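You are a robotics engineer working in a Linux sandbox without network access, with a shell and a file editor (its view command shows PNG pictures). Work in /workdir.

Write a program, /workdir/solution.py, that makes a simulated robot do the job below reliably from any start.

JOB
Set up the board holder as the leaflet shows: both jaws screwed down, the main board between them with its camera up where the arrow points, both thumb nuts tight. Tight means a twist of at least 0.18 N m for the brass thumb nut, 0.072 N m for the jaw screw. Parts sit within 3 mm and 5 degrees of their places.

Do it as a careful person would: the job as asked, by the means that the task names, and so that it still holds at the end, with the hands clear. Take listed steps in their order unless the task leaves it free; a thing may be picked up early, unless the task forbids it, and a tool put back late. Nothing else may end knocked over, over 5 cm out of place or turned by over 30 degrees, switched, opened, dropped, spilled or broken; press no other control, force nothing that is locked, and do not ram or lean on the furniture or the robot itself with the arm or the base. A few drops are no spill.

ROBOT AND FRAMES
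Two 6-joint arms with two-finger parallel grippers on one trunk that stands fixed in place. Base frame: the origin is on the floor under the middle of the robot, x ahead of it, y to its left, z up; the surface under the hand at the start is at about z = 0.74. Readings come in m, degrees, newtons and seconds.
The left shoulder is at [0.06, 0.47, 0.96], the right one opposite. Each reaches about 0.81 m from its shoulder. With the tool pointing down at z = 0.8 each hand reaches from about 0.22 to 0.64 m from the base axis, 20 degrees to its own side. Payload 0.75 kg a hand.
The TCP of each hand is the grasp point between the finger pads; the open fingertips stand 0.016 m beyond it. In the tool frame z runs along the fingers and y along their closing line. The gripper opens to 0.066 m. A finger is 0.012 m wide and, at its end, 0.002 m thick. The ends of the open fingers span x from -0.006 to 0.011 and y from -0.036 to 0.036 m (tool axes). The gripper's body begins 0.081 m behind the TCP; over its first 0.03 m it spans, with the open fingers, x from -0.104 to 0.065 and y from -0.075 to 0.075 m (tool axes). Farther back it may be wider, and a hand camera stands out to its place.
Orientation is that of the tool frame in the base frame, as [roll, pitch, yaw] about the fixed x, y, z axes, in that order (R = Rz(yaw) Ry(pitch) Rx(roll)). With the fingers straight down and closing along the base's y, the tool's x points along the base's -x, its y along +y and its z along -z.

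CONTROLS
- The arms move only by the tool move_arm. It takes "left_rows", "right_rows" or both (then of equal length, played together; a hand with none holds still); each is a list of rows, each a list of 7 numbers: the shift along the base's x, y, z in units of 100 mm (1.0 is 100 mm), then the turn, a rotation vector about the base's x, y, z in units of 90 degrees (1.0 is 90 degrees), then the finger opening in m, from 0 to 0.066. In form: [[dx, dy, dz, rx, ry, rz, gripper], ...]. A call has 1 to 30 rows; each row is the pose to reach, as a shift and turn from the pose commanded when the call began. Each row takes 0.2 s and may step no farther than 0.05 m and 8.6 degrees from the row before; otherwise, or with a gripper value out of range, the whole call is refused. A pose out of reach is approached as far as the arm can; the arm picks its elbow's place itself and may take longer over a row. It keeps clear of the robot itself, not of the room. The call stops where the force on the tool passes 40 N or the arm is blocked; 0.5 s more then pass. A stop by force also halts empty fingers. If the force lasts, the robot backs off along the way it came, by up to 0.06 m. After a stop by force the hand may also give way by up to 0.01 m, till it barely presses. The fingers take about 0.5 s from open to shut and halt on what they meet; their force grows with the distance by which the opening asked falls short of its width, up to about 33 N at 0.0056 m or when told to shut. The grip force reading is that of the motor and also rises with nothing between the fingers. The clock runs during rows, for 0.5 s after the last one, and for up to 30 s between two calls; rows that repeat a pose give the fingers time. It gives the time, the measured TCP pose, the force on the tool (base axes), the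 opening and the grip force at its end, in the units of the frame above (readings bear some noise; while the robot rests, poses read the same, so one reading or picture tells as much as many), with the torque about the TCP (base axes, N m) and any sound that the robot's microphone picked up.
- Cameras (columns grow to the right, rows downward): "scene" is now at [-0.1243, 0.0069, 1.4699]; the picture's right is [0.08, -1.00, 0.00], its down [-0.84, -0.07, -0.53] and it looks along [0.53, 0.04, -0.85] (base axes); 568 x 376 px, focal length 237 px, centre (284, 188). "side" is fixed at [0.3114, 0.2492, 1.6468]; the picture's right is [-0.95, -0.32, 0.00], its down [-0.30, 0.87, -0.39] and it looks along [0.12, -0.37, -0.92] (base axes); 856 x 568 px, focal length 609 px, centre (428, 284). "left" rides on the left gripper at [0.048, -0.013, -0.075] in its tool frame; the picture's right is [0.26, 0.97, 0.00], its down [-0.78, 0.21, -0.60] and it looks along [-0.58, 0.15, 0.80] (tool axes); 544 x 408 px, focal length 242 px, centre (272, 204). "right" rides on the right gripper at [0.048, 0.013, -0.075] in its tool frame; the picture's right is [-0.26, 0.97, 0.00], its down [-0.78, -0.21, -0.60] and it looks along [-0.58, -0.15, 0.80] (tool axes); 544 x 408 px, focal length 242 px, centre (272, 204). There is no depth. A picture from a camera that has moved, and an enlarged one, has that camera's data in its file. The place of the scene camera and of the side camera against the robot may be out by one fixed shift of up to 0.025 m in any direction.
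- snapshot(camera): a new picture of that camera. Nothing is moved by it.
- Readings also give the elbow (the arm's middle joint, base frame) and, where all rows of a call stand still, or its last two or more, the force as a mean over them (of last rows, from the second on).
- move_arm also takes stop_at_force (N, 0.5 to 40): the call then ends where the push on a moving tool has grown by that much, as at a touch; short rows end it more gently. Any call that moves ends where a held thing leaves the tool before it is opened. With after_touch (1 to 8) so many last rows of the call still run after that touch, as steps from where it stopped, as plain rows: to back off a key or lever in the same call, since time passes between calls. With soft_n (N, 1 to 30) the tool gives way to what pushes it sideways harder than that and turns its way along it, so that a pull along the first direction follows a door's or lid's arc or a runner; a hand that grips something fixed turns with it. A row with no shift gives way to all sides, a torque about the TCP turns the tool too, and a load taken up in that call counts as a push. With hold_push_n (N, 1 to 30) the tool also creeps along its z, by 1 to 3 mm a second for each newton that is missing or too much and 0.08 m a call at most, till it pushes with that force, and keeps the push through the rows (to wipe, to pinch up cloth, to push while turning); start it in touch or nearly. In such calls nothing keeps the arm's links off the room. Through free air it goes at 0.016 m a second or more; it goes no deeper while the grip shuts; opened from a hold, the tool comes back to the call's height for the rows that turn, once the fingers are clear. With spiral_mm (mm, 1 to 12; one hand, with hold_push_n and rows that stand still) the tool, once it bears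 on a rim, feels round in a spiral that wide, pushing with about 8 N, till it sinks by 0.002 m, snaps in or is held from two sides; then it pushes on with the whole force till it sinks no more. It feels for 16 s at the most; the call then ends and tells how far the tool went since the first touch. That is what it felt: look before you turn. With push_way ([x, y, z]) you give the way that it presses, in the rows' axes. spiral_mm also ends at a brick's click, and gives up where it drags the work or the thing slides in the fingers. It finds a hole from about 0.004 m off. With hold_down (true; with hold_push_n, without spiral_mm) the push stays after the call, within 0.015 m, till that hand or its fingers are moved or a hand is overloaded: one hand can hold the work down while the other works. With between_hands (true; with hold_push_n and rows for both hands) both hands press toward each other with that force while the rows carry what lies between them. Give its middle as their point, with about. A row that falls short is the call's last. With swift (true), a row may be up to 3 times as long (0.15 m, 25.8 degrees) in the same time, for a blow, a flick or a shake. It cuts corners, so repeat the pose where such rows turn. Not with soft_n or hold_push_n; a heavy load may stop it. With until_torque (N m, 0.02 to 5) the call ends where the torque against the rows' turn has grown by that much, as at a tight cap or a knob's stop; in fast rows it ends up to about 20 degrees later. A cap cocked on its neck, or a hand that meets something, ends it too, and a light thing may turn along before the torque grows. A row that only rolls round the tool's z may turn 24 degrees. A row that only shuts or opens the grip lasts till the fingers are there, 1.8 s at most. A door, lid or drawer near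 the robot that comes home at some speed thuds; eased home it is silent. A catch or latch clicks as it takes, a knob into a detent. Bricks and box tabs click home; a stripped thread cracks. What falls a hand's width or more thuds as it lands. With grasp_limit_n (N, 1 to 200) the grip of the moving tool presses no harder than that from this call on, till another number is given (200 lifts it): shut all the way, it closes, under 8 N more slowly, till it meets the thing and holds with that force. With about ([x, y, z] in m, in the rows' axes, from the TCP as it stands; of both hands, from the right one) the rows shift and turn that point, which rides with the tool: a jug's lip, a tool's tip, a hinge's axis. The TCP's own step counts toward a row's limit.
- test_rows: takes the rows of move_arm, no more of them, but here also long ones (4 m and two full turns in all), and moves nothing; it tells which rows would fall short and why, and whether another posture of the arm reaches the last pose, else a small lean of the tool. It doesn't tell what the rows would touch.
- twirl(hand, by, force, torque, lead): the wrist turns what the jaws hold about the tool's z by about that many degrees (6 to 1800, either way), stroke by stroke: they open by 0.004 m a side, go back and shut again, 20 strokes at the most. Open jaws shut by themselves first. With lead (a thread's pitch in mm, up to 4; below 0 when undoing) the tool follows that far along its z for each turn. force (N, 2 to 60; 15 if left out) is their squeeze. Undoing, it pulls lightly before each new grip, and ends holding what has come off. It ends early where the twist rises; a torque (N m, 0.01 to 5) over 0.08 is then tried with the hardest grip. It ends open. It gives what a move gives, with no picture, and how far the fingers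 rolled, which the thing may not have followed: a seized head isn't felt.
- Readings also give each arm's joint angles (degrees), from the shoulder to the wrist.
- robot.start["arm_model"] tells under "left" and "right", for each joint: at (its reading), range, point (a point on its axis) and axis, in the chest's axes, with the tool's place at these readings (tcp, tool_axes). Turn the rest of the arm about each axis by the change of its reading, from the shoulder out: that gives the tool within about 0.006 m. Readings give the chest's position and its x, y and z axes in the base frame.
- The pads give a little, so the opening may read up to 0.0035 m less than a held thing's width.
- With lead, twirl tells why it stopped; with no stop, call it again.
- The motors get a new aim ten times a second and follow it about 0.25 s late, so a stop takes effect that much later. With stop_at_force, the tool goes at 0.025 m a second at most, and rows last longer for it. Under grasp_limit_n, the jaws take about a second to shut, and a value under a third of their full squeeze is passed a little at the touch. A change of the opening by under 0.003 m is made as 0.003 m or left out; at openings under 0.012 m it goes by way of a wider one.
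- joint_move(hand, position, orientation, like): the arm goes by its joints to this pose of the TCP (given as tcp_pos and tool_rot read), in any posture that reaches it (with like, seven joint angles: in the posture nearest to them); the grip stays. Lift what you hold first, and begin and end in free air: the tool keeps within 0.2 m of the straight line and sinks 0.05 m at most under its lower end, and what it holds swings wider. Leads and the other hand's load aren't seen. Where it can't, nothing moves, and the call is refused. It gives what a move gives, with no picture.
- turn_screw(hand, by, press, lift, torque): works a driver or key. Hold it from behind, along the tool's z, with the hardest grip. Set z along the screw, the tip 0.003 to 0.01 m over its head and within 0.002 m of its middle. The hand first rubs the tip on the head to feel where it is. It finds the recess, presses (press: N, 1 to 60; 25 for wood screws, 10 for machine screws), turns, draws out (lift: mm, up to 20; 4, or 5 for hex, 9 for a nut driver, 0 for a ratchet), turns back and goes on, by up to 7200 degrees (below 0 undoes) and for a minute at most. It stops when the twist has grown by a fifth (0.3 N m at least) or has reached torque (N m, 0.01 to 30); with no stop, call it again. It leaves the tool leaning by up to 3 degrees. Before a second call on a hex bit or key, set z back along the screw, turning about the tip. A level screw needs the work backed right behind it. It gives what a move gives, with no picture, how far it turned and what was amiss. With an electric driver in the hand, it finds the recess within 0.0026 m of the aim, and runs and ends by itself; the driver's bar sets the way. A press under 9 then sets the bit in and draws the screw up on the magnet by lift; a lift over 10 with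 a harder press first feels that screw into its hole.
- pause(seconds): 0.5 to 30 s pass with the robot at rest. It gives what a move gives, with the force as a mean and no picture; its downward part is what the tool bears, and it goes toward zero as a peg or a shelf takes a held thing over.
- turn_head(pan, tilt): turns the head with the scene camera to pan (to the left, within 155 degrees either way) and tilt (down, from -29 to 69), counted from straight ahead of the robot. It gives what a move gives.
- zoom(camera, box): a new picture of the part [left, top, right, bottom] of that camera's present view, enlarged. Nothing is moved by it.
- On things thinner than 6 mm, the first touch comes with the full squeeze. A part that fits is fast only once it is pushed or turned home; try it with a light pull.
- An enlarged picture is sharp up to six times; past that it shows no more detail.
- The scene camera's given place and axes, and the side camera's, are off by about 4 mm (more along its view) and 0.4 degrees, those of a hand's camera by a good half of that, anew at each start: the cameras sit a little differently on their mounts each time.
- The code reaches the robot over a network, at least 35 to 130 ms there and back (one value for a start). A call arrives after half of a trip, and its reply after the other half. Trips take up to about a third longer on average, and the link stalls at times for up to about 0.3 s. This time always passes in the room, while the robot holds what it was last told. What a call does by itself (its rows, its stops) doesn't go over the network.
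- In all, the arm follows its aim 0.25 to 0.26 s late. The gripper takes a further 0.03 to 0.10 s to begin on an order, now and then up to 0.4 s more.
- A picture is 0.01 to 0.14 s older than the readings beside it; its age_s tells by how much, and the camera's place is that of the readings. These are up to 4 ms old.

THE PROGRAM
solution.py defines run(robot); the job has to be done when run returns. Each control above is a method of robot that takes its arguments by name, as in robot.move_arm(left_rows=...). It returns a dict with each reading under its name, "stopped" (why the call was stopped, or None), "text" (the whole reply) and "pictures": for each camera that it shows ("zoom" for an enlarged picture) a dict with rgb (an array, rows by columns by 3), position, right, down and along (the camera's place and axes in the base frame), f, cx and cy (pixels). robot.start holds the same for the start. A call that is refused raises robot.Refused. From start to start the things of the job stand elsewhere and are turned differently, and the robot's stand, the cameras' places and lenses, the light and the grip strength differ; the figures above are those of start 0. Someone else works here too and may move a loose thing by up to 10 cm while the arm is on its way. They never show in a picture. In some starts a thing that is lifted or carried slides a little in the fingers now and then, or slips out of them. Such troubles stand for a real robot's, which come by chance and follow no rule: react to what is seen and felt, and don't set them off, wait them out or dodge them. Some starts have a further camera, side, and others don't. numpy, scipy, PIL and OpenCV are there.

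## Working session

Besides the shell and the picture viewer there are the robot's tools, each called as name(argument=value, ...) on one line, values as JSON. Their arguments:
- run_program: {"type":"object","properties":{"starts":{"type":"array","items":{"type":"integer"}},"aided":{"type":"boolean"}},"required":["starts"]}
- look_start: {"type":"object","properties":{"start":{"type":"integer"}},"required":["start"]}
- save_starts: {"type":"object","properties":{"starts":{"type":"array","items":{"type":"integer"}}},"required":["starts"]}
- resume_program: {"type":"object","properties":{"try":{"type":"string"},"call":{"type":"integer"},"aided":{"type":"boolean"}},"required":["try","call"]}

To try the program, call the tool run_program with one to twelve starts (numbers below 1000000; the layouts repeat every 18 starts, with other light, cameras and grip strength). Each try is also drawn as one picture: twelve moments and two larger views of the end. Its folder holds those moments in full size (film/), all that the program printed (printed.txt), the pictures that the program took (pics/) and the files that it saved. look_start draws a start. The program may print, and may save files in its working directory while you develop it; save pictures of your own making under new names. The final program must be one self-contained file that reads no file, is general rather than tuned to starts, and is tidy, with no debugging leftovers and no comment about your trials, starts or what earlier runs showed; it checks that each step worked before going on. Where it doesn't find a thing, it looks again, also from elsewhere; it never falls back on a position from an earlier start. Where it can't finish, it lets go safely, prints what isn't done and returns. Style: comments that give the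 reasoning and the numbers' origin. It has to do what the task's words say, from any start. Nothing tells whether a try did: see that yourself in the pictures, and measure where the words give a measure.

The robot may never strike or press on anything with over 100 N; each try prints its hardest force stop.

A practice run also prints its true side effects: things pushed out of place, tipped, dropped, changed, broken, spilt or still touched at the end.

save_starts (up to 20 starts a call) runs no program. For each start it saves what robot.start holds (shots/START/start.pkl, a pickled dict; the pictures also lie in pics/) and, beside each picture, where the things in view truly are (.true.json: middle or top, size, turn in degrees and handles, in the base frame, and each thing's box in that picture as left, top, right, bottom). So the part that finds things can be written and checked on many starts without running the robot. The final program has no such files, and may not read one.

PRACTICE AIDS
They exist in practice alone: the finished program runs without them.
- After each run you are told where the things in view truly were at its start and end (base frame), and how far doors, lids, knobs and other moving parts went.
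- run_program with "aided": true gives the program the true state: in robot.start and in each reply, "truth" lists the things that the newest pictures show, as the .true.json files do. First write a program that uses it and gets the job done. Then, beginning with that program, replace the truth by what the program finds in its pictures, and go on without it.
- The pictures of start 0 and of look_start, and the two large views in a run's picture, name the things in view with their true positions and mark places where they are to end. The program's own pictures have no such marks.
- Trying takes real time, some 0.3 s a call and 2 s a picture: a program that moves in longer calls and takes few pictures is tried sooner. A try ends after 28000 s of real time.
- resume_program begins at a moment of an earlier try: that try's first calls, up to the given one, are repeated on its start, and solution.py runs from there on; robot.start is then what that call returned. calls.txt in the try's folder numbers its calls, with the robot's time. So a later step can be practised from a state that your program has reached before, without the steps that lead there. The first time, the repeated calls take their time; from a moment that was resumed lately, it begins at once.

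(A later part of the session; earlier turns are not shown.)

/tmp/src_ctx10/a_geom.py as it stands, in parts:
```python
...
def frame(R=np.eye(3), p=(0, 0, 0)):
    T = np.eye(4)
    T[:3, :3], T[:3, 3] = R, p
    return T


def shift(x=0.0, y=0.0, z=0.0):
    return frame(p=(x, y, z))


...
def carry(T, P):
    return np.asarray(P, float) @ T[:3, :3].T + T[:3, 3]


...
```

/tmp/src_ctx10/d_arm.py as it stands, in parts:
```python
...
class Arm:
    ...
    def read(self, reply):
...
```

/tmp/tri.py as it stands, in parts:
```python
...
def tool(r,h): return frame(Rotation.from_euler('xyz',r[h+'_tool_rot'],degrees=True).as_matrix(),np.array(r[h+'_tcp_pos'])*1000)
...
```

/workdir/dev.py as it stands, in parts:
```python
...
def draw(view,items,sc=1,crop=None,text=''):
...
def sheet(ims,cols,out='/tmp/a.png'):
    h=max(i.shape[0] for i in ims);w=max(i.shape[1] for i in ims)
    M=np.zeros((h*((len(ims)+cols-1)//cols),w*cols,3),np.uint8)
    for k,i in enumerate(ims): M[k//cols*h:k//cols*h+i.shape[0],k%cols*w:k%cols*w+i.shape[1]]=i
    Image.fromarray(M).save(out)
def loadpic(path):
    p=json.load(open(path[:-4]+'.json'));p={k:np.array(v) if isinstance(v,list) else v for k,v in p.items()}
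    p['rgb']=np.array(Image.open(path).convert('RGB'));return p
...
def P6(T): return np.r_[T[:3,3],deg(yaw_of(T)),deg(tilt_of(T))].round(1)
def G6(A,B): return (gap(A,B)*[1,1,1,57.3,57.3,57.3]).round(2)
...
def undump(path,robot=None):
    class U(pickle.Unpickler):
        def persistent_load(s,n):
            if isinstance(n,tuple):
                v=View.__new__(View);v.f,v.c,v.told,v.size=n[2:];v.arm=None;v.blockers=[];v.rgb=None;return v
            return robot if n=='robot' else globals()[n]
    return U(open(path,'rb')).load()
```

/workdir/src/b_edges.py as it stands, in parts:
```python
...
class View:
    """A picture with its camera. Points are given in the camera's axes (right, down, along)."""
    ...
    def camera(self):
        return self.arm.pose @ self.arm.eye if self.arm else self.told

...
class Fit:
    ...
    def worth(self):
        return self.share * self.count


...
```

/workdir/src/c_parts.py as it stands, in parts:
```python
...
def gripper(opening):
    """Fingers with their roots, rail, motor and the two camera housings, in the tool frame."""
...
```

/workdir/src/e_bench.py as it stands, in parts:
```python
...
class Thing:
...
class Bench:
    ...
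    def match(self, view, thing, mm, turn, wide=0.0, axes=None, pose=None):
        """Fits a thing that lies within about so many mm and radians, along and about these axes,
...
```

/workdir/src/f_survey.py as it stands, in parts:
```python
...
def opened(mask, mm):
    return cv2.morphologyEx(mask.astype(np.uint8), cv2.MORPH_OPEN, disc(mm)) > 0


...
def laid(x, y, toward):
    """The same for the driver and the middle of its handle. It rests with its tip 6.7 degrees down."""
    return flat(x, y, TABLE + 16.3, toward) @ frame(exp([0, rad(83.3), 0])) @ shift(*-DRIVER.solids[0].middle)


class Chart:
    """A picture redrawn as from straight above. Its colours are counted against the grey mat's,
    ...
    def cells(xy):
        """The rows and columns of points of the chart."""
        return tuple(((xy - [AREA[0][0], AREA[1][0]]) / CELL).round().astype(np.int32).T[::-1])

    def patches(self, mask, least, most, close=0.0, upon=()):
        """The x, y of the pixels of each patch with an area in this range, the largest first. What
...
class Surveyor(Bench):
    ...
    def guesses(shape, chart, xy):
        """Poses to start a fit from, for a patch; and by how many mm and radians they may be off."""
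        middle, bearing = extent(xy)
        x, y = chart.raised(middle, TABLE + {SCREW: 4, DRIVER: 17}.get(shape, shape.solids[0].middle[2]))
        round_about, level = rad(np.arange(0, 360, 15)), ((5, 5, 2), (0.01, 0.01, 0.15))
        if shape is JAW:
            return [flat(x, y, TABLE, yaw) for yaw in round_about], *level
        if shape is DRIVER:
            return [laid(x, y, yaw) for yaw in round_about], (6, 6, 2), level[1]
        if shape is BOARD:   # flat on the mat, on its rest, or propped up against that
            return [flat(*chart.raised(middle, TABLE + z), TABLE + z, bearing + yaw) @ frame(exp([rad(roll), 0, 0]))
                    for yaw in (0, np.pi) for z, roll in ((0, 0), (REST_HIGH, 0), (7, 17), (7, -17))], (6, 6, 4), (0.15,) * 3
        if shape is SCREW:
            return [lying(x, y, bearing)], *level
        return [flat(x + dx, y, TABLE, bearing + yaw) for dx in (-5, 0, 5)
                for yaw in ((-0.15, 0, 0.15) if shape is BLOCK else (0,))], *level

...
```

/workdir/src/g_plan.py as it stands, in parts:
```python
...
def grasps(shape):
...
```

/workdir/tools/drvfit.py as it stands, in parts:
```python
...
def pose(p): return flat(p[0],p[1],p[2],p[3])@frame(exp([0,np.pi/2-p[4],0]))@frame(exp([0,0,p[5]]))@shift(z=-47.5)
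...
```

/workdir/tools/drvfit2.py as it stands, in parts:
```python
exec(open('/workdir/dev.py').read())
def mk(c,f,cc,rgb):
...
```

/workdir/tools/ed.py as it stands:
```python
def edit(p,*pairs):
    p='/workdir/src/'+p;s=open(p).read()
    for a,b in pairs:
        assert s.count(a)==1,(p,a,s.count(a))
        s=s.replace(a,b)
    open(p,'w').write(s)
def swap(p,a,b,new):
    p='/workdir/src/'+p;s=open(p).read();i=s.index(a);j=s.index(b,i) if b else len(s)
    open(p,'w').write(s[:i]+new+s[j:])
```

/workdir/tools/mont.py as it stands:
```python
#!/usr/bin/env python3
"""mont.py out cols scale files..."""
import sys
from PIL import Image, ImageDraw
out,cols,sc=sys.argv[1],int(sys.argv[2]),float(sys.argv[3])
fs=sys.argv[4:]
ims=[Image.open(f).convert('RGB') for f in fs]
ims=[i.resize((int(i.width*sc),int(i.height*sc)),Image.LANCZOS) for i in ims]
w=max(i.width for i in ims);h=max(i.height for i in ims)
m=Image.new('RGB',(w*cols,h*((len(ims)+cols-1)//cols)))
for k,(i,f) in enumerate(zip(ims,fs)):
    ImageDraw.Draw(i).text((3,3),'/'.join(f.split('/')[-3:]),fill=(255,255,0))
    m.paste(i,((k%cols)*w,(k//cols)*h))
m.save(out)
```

View /tmp/a.png

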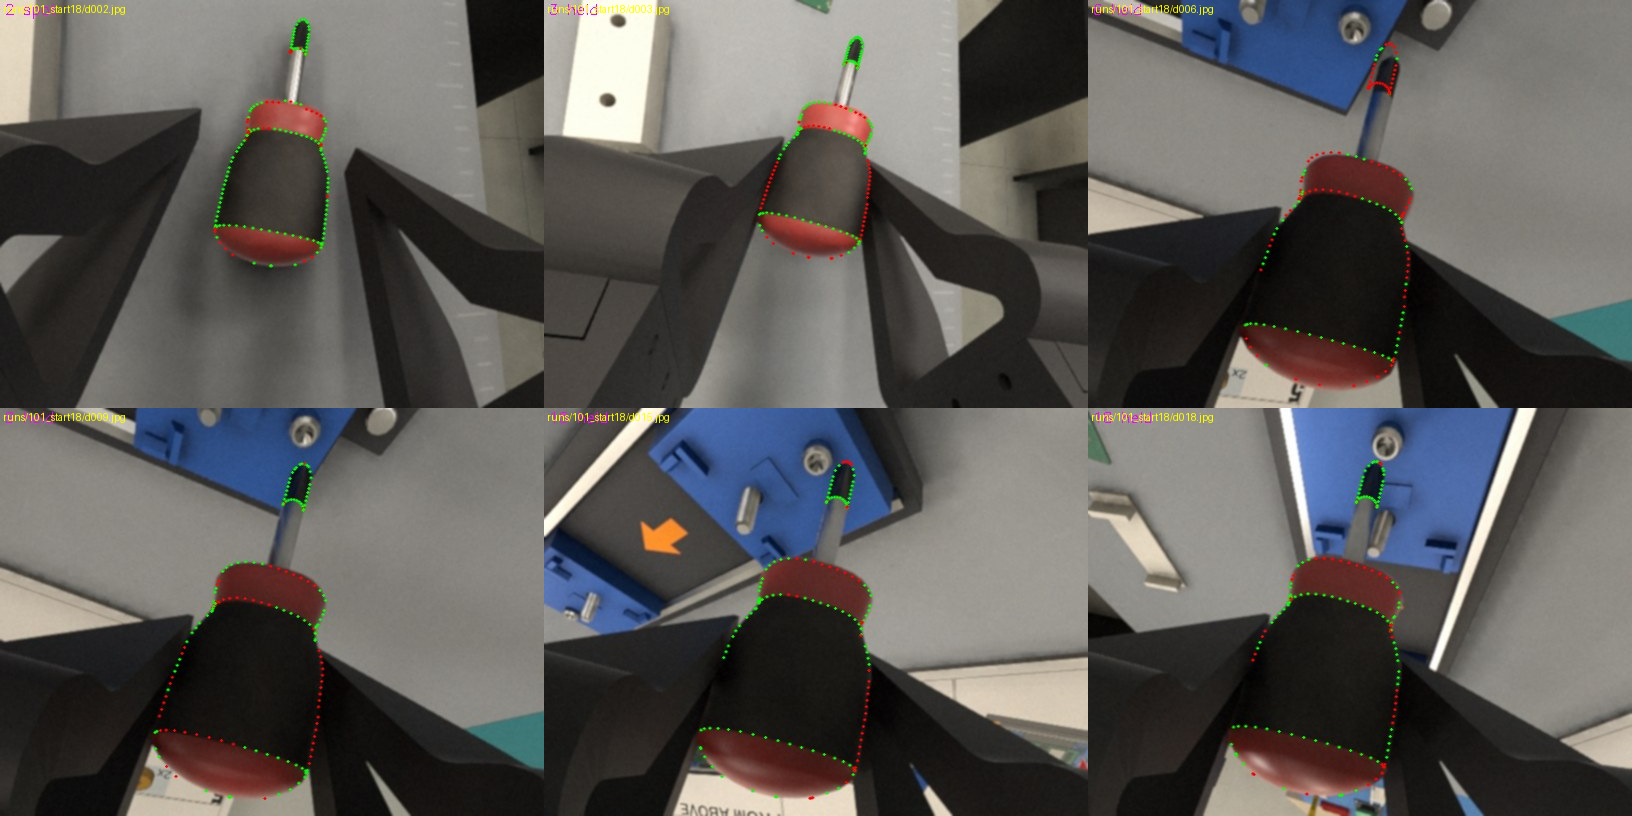

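```bash
cd /workdir; ls tools; ls runs/101_start18/pics | grep png | tr '\n' ' ' | cut -c1-900; echo; ls shots | tr '\n' ' '; python - <<'E'
import json,glob
for L in range(18):
    fs=glob.glob('/workdir/shots/%d/pics/*scene*.true.json'%L)
    if not fs: continue
    t=json.load(open(fs[0]));t=t if isinstance(t,list) else t.get('things',t)
    for x in t:
        if 'driver' in x['name']: print(L,{k:v for k,v in x.items() if k in('middle','turn','yaw','turn_deg')})
E
```

```text
drvfit.py
drvfit2.py
drvlab.py
drvplan.py
drvreach.py
ed.py
klab.py
lie_data.py
mont.py
play.py
plot.py
screwlab.py
src_ctx10
steps.py
sum.sh
tips.py
twist.py
xp.py
1000_zoom.png 1001_zoom.png 1002_zoom.png 1003_zoom.png 1004_zoom.png 1006_scene.png 1007_zoom.png 1008_zoom.png 1009_zoom.png 1010_zoom.png 1011_zoom.png 1012_zoom.png 1013_zoom.png 1015_scene.png 1016_zoom.png 1017_zoom.png 1018_zoom.png 1019_zoom.png 1020_zoom.png 1021_zoom.png 1022_zoom.png 1024_zoom.png 1026_zoom.png 1045_left.png 1047_left.png 1049_left.png 1050_zoom.png 1051_zoom.png 1053_left.png 1054_zoom.png 1055_zoom.png 1057_left.png 1058_zoom.png 1059_zoom.png 1061_left.png 1062_zoom.png 1063_zoom.png 1065_left.png 1066_zoom.png 1067_zoom.png 993_zoom.png 997_scene.png 998_zoom.png 999_zoom.png 

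0 1 10 11 12 13 14 15 16 17 2 3 4 5 6 7 8 9 0 {'yaw': -102.0}
1 {'yaw': -58.0}
2 {'yaw': -83.0}
3 {'yaw': -71.0}
4 {'yaw': -82.0}
5 {'yaw': 137.0}
5 {'yaw': -113.0}
6 {'yaw': -90.0}
7 {'yaw': -121.0}
8 {'yaw': -65.0}
9 {'yaw': -79.0}
10 {'yaw': -91.0}
11 {'yaw': 137.0}
11 {'yaw': -67.0}
12 {'yaw': -69.0}
13 {'yaw': -68.0}
14 {'yaw': -69.0}
15 {'yaw': -98.0}
16 {'yaw': -61.0}
17 {'yaw': -72.0}
```

```bash
cd /workdir; python - <<'E'
import json,glob
for L in range(18):
    fs=glob.glob('/workdir/shots/%d/pics/*scene*.true.json'%L)
    t=json.load(open(fs[0]));t=t if isinstance(t,list) else t.get('things',t)
    for x in t:
        if 'driver' in x['name']: print(L,{k:v for k,v in x.items() if k!='box'})
E
rm -f /tmp/a.png; python tools/mont.py /tmp/a.png 4 0.7 runs/101_start18/pics/{998,999}_zoom.png runs/101_start18/pics/100{0,1,2,3,4,7}_zoom.png runs/101_start18/pics/101{2,3}_zoom.png runs/101_start18/pics/102{1,2}_zoom.png
```

```text
0 {'name': 'stubby screwdriver', 'centre': [0.328, 0.217, 0.756], 'size': [0.095, 0.036, 0.033], 'yaw': -102.0, 'tilt': 0, 'foot_top_z': [0.74, 0.773], 'handles': [[0.333, 0.243, 0.756]]}
1 {'name': 'stubby screwdriver', 'centre': [0.243, 0.171, 0.756], 'size': [0.095, 0.036, 0.033], 'yaw': -58.0, 'tilt': 0, 'foot_top_z': [0.74, 0.773], 'handles': [[0.229, 0.193, 0.756]]}
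2 {'name': 'stubby screwdriver', 'centre': [0.217, 0.159, 0.756], 'size': [0.095, 0.036, 0.033], 'yaw': -83.0, 'tilt': 0, 'foot_top_z': [0.74, 0.773], 'handles': [[0.214, 0.185, 0.756]]}
3 {'name': 'stubby screwdriver', 'centre': [0.359, 0.159, 0.756], 'size': [0.095, 0.036, 0.033], 'yaw': -71.0, 'tilt': 0, 'foot_top_z': [0.74, 0.773], 'handles': [[0.351, 0.183, 0.756]]}
4 {'name': 'stubby screwdriver', 'centre': [0.339, 0.063, 0.756], 'size': [0.095, 0.036, 0.033], 'yaw': -82.0, 'tilt': 0, 'foot_top_z': [0.74, 0.773], 'handles': [[0.335, 0.088, 0.756]]}
5 {'name': 'yellow screwdriver', 'centre': [0.417, -0.685, 0.81], 'size': [0.134, 0.016, 0.016], 'yaw': 137.0, 'tilt': 92, 'foot_top_z': [0.742, 0.877]}
5 {'name': 'stubby screwdriver', 'centre': [0.368, 0.276, 0.756], 'size': [0.095, 0.036, 0.033], 'yaw': -113.0, 'tilt': 0, 'foot_top_z': [0.74, 0.773], 'handles': [[0.378, 0.299, 0.756]]}
6 {'name': 'stubby screwdriver', 'centre': [0.305, 0.262, 0.756], 'size': [0.095, 0.036, 0.033], 'yaw': -90.0, 'tilt': 0, 'foot_top_z': [0.74, 0.773], 'handles': [[0.305, 0.288, 0.756]]}
7 {'name': 'stubby screwdriver', 'centre': [0.438, 0.225, 0.756], 'size': [0.095, 0.036, 0.033], 'yaw': -121.0, 'tilt': 0, 'foot_top_z': [0.74, 0.773], 'handles': [[0.451, 0.247, 0.756]]}
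8 {'name': 'stubby screwdriver', 'centre': [0.308, 0.086, 0.756], 'size': [0.095, 0.036, 0.033], 'yaw': -65.0, 'tilt': 0, 'foot_top_z': [0.74, 0.773], 'handles': [[0.297, 0.109, 0.756]]}
9 {'name': 'stubby screwdriver', 'centre': [0.227, 0.18, 0.756], 'size': [0.095, 0.036, 0.033], 'yaw': -79.0, 'tilt': 0, 'foot_top_z': [0.74, 0.773], 'handles': [[0.222, 0.206, 0.756]]}
10 {'name': 'stubby screwdriver', 'centre': [0.3, 0.132, 0.756], 'size': [0.095, 0.036, 0.033], 'yaw': -91.0, 'tilt': 0, 'foot_top_z': [0.74, 0.773], 'handles': [[0.3, 0.158, 0.756]]}
11 {'name': 'yellow screwdriver', 'centre': [0.468, -0.785, 0.81], 'size': [0.134, 0.016, 0.016], 'yaw': 137.0, 'tilt': 92, 'foot_top_z': [0.742, 0.877]}
11 {'name': 'stubby screwdriver', 'centre': [0.438, 0.161, 0.756], 'size': [0.095, 0.036, 0.033], 'yaw': -67.0, 'tilt': 0, 'foot_top_z': [0.74, 0.773], 'handles': [[0.427, 0.185, 0.756]]}
12 {'name': 'stubby screwdriver', 'centre': [0.318, 0.113, 0.756], 'size': [0.095, 0.036, 0.033], 'yaw': -69.0, 'tilt': 0, 'foot_top_z': [0.74, 0.773], 'handles': [[0.309, 0.137, 0.756]]}
13 {'name': 'stubby screwdriver', 'centre': [0.415, 0.107, 0.756], 'size': [0.095, 0.036, 0.033], 'yaw': -68.0, 'tilt': 0, 'foot_top_z': [0.74, 0.773], 'handles': [[0.405, 0.131, 0.756]]}
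14 {'name': 'stubby screwdriver', 'centre': [0.374, 0.051, 0.756], 'size': [0.095, 0.036, 0.033], 'yaw': -69.0, 'tilt': 0, 'foot_top_z': [0.74, 0.773], 'handles': [[0.364, 0.075, 0.756]]}
15 {'name': 'stubby screwdriver', 'centre': [0.437, 0.108, 0.756], 'size': [0.095, 0.036, 0.033], 'yaw': -98.0, 'tilt': 0, 'foot_top_z': [0.74, 0.773], 'handles': [[0.44, 0.133, 0.756]]}
16 {'name': 'stubby screwdriver', 'centre': [0.309, 0.194, 0.756], 'size': [0.095, 0.036, 0.033], 'yaw': -61.0, 'tilt': 0, 'foot_top_z': [0.74, 0.773], 'handles': [[0.297, 0.216, 0.756]]}
17 {'name': 'stubby screwdriver', 'centre': [0.342, 0.172, 0.756], 'size': [0.095, 0.036, 0.033], 'yaw': -72.0, 'tilt': 0, 'foot_top_z': [0.74, 0.773], 'handles': [[0.334, 0.197, 0.756]]}
```

View /tmp/a.png

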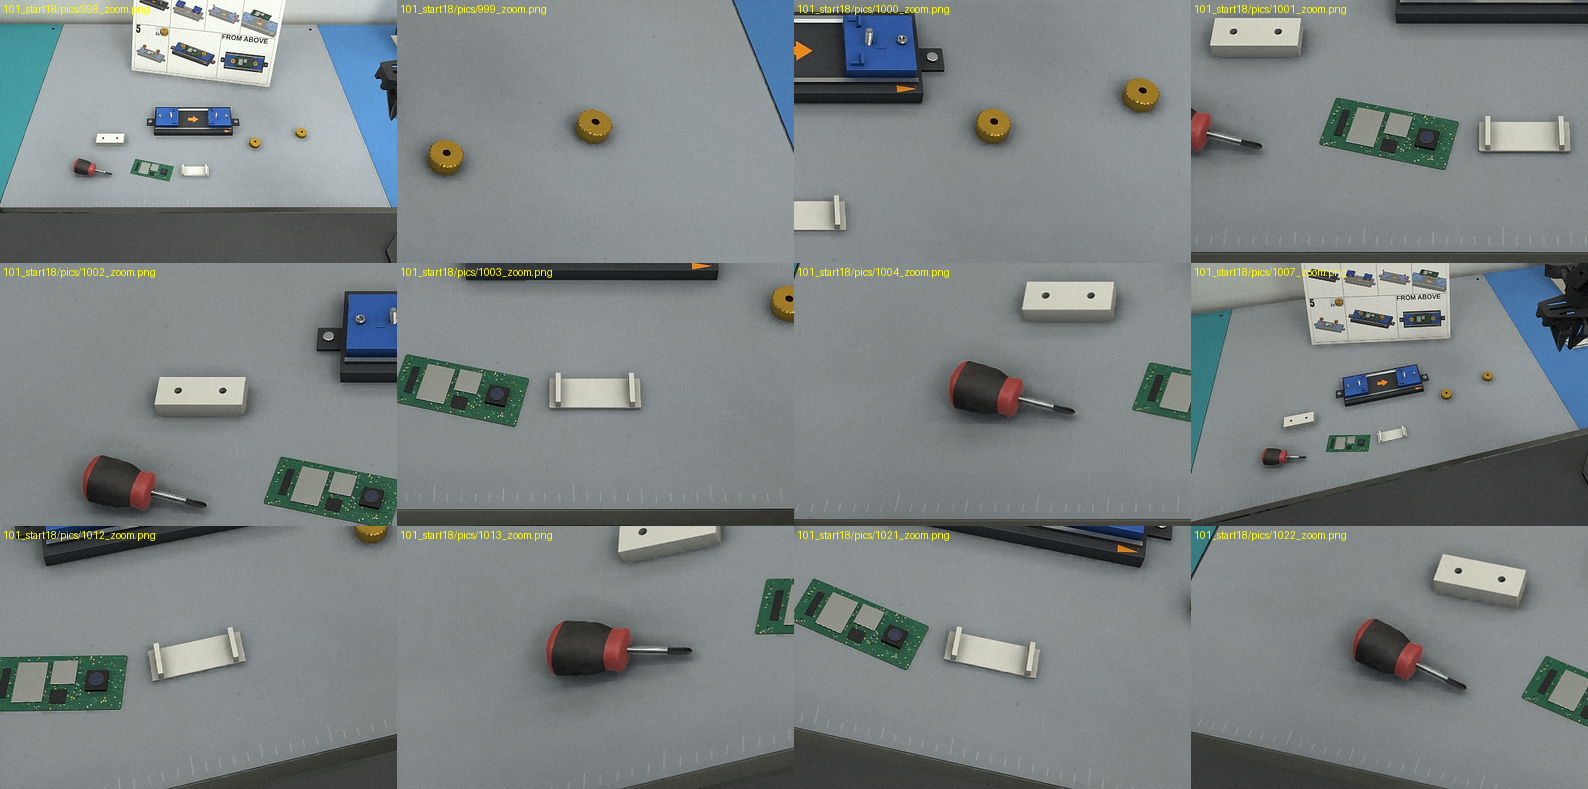

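```bash
cd /workdir; cat > /tmp/t1.py <<'E'
exec(open('/workdir/dev.py').read())
job,*_=undump('runs/101_start18/ck1005_x.pkl')
ims=[]
for o,n in ((998,1004),(1007,1013),(1016,1022)):
    v=View(loadpic('runs/101_start18/pics/%d_zoom.png'%o));v.told=job.head_shift@v.told;chart=Chart(v)
    for xy in chart.patches(opened(chart.red|chart.dark,6),900,6000,4):
        if not chart.red[chart.cells(xy)].any(): continue
        g,mm,turn=job.guesses(DRIVER,chart,xy)
        z=View(loadpic('runs/101_start18/pics/%d_zoom.png'%n));z.told=job.head_shift@z.told
        th=Thing(DRIVER,g[0]);job.loose=[]
        fits=[job.match(z,th,mm,turn,pose=p) for p in g]
        print(th.middle,len(xy)*4,[(k,round(f.share,2),f.count) for k,f in sorted(enumerate(fits),key=lambda e:-e[1].worth())[:4]])
        f=max(fits,key=Fit.worth);print(P6(f.place),carry(f.place,UP*76),z.f/f.pose[2,3]);ims.append(draw(z,[(DRIVER,f.pose)],2,(170,110,430,260)))
sheet(ims,3)
E
rm -f /tmp/a.png; python /tmp/t1.py
```

```text
[323.61 232.72 756.3 ] 2388 [(5, np.float64(0.48), 85), (18, np.float64(0.22), 40), (17, np.float64(0.21), 39), (14, np.float64(0.19), 37)]
[311.8 170.8 747.3  75.7  83.4] [328.91 244.3  756.03] 1.920202290279128
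[319.75 232.84 756.3 ] 2468 [(5, np.float64(0.27), 49), (15, np.float64(0.19), 36), (16, np.float64(0.19), 35), (18, np.float64(0.18), 35)]
[311.4 167.7 747.2  75.   83.3] [328.32 241.29 756.11] 2.050754471328824
[320.   234.22 756.3 ] 2356 [(5, np.float64(0.79), 139), (15, np.float64(0.22), 41), (16, np.float64(0.19), 35), (6, np.float64(0.19), 34)]
[314.3 172.2 745.   79.   83.3] [330.08 245.98 753.78] 1.874208770338306
```

View /tmp/a.png

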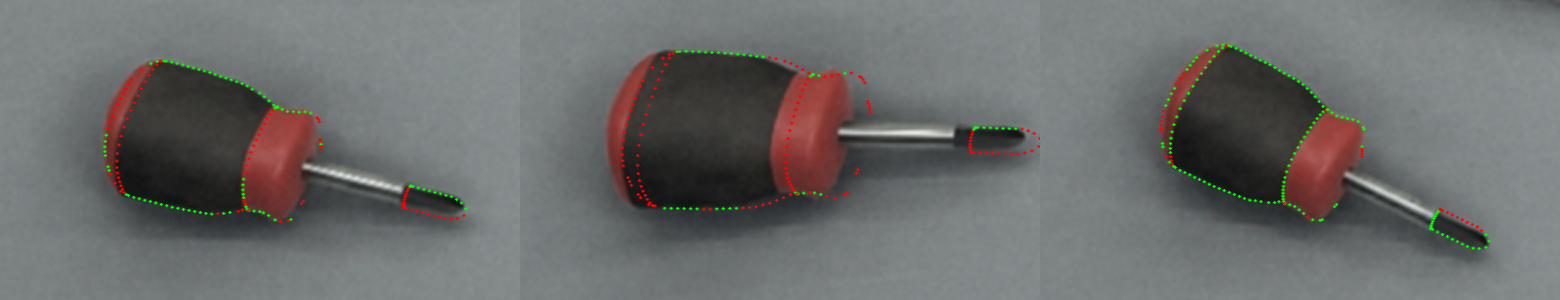

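```bash
cd /workdir; python - <<'E'
exec(open('tools/ed.py').read())
edit('src/f_survey.py',("""        if shape is DRIVER:
            return [laid(x, y, yaw) for yaw in round_about], (6, 6, 2), level[1]""",
"""        if shape is DRIVER:   # the patch takes in its collar and some shadow
            return [laid(x, y, yaw) @ shift(z=z) for yaw in HEADINGS_10 for z in (5, 11)], *level""".replace("HEADINGS_10","rad(np.arange(0, 360, 9))")))
E
rm -f /tmp/a.png; time python /tmp/t1.py; python - <<'E'
exec(open('/workdir/dev.py').read())
def mk(c,f,cc,rgb):
    v=View.__new__(View);v.told,v.f,v.c,v.rgb=c,f,cc,rgb;v.arm=None;v.blockers=[];v.size=np.array(rgb.shape[1::-1]);return v
job,*_=undump('runs/101_start18/ck1005_x.pkl');arm=job.arms[0];th=arm.held
for x in pickle.load(open('runs/101_start18/views.pkl','rb')):
    v=mk(*x[:4]);tool=v.camera@inv(arm.eye);v.blockers=[(s,inv(arm.eye),.5) for s in gripper(round(arm.width))[:4]]
    nominal=tool@inv(grasps(DRIVER)[0].pose);pads=nominal@shift(z=65)
    t=time.time()
    fits=[job.match(v,th,(2,1,2),(.1,.1,.15),axes=pads,pose=pads@frame(exp([a,b,0]))@inv(pads)@nominal) for a in rad([-5,0,5]) for b in rad([-6,0,6])]
    f=max(fits,key=Fit.worth);print([round(float(g.share),2) for g in fits],f.count,G6(inv(pads)@f.place@shift(z=65),np.eye(4)),(inv(tool)@f.place)[:3,3],round(time.time()-t,2))
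E
```

```text
[323.61 232.72 756.3 ] 2388 [(5, np.float64(0.48), 85), (18, np.float64(0.22), 40), (17, np.float64(0.21), 39), (14, np.float64(0.19), 37)]
[311.8 170.8 747.3  75.7  83.4] [328.91 244.3  756.03] 1.920202290279128
[319.75 232.84 756.3 ] 2468 [(5, np.float64(0.27), 49), (15, np.float64(0.19), 36), (16, np.float64(0.19), 35), (18, np.float64(0.18), 35)]
[311.4 167.7 747.2  75.   83.3] [328.32 241.29 756.11] 2.050754471328824
[320.   234.22 756.3 ] 2356 [(5, np.float64(0.79), 139), (15, np.float64(0.22), 41), (16, np.float64(0.19), 35), (6, np.float64(0.19), 34)]
[314.3 172.2 745.   79.   83.3] [330.08 245.98 753.78] 1.874208770338306
[0.18, 0.22, 0.23, 0.29, 0.43, 0.39, 0.72, 0.74, 0.74] 113 [-0.33  0.43  0.04  4.61 -0.63 10.54] [44.19  5.7  53.54] 0.32
[0.21, 0.75, 0.75, 0.26, 0.74, 0.76, 0.74, 0.75, 0.75] 116 [-0.14  0.42 -0.06  4.6  -0.51 11.37] [44.25  5.66 53.63] 0.38
[0.19, 0.25, 0.22, 0.32, 0.63, 0.25, 0.69, 0.71, 0.7] 107 [-0.23  0.46 -0.02  4.51 -0.56 13.33] [44.31  5.61 53.53] 0.29
[0.22, 0.26, 0.34, 0.36, 0.79, 0.79, 0.77, 0.78, 0.79] 123 [-1.54  0.32 -0.24  4.35 -1.29  5.3 ] [44.55  5.31 53.62] 0.25
[0.71, 0.71, 0.72, 0.71, 0.72, 0.71, 0.71, 0.71, 0.51] 110 [-1.4   0.28 -0.32  4.2  -1.22  6.52] [44.59  5.12 53.71] 0.3Traceback (most recent call last):
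  File "<stdin>", line 2, in <module>
  File "<string>", line 2, in edit
FileNotFoundError: [Errno 2] No such file or directory: '/workdir/src/src/f_survey.py'

real	0m5.271s
user	0m5.977s
sys	0m0.129s
```

```bash
cd /workdir; cat tools/ed.py; cat build.py; cat tools/drvplan.py; cat tools/sum.sh
```

```text
def edit(p,*pairs):
    p='/workdir/src/'+p;s=open(p).read()
    for a,b in pairs:
        assert s.count(a)==1,(p,a,s.count(a))
        s=s.replace(a,b)
    open(p,'w').write(s)
def swap(p,a,b,new):
    p='/workdir/src/'+p;s=open(p).read();i=s.index(a);j=s.index(b,i) if b else len(s)
    open(p,'w').write(s[:i]+new+s[j:])
"""concatenates src into one file without the logging calls"""
import glob,re,sys
s=''.join(open(f).read().strip('\n')+'\n\n\n' for f in sorted(glob.glob('/workdir/src/[a-y]_*.py'))).rstrip('\n')+'\n'
s=s.replace('''
    def note(self, *words, **more):
        pass
''','')
s=''.join(l for l in s.splitlines(True) if not re.match(r'\s*(self\.|hands\.|self\.hands\.)note\(',l) and not l.rstrip().endswith('#dbg'))
assert 'note(' not in s
compile(s,'solution','exec');open(sys.argv[1] if len(sys.argv)>1 else '/workdir/final.py','w').write(s);print(len(s.splitlines()),'lines')
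exec(open('/workdir/dev.py').read())
DRV={0:(328,217,-102),1:(243,171,-58),2:(217,159,-83),3:(359,159,-71),4:(339,63,-82),5:(368,276,-113),6:(305,262,-90),7:(438,225,-121),8:(308,86,-65),9:(227,180,-79),10:(300,132,-91),11:(438,161,-67),12:(318,113,-69),13:(415,107,-68),14:(374,51,-69),15:(437,108,-98),16:(309,194,-61),17:(342,172,-72)}
CK={0:'070_start18/ck931',1:'064_start37/ck856',2:'067_start38/ck742',3:'068_start39/ck904',4:'070_start40/ck1112',5:'070_start23/ck979',6:'067_start42/ck762',8:'068_start44/ck898',11:'068_start83/ck1276',14:'070_start86/ck1203',16:'062_start34/ck994',17:'064_start53/ck1023'}
for L in map(int,sys.argv[1:]):
    job,*_=undump('runs/%s_mount.pkl'%CK[L]);x,y,yaw=DRV[L];job.origins={};job.doubts=[];t0=time.time()
    c=np.array([x-5,y])-exp(UP*rad(yaw))[:2,0]*28;d=Thing(DRIVER,laid(*c,rad(yaw+180)));job.origins[DRIVER]=d.pose
    job.clutter=[t for t in job.clutter if norm(t.middle[:2]-(x,y))>45];job.loose=[t for t in job.loose if t.shape is not SCREW]+[d]
    log=[];job.note=lambda *w,**k:log.append(w[1]);out=[]
    for end in (-1,1,0):
        seat=job.seat(DRIVER,end)
        for n in range(5):
            try: _,arm,g,al,to=job.plan([d],seat)
            except Trouble as e: out.append(str(e));break
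            k=grasps(DRIVER).index(g)
            if to is seat and end:
                c,ax,a,b=job.stance(arm,d,inv(g.pose),seat);arm.held=d;out.append('%s DRIVE[%.0f] t%d %d..%d'%(arm.side[0],log[-1],round(deg(tilt_of(ax))),deg(wrap(a)),deg(wrap(b))));break
            arm.held=None;d.pose=to.pose;out.append('%s g%d[%.0f]>(%d,%d,%d)'%(arm.side[0],k,log[-1],*d.middle[:2],deg(np.arctan2(-d.pose[1,2],-d.pose[0,2]))))
            if to is seat: break
    print(L,'%ds'%(time.time()-t0),' | '.join(out),flush=True)
#!/bin/bash
# compact view of a run's log
for R in "$@"; do echo "## $R"; python3 - $R/log.txt <<'P'
import sys,re
out=[];n=c=0;cr=[];sl=0
for l in open(sys.argv[1]):
    w=l.split()
    if not l.startswith('c') or len(w)<2: out.append(l.strip()[:150]+'\n');continue
    k=w[1]
    if k=='==':
        if n: out.append('run%d care%d %s '%(n,c,' '.join(cr)));n=c=0;cr=[]
        if w[2]=='mount': out.append('\n%s %s: '%(w[0],' '.join(w[3:])))
        elif w[2]=='pick': out.append('pick %s %s%s '%(w[3][0],w[-3],w[-2]))
        elif w[2]=='put': out.append('put%s '%('' if float(w[-2].strip(']'))>745 else '-mat'));sl=0
        elif w[2]=='scan': out.append('scan ')
    elif k=='plan': out.append('p%.0f '%float(w[2]))
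    elif k=='sweep': out.append('sweep %s%s '%(w[3][0],re.sub(r'\.0','',' '.join(w[4:]))))
    elif k=='stop': sl+=1
    elif k=='caught?': out.append('c')
    elif k=='down': out.append('d%s '%w[-2].strip(']'))
    elif k=='stroke':
        n+=w[2]=='False';c+=w[2]=='True'
        if 'torque' in l and w[2]=='False': cr.append('T%d'%float(w[3]))
        elif float(w[3])==0: cr.append('x')
    elif k=='twist': cr.append('t'+w[2].replace('0.','.'))
    elif k=='cross': cr.append(w[2].replace('0.','.'))
    elif k=='reg' and w[3]=='False': out.append('REGFAIL%s '%w[-1])
    elif k in('!!','STOP'): out.append('<<%s>> '%l.strip()[:110])
    elif k in('held','gauge','spot') and float(w[2])<.72: out.append('%s%s%s '%(k,w[2],w[-1]))
if n: out.insert(-1,'run%d care%d %s '%(n,c,' '.join(cr)))
print(''.join(out).strip())
P
done
```

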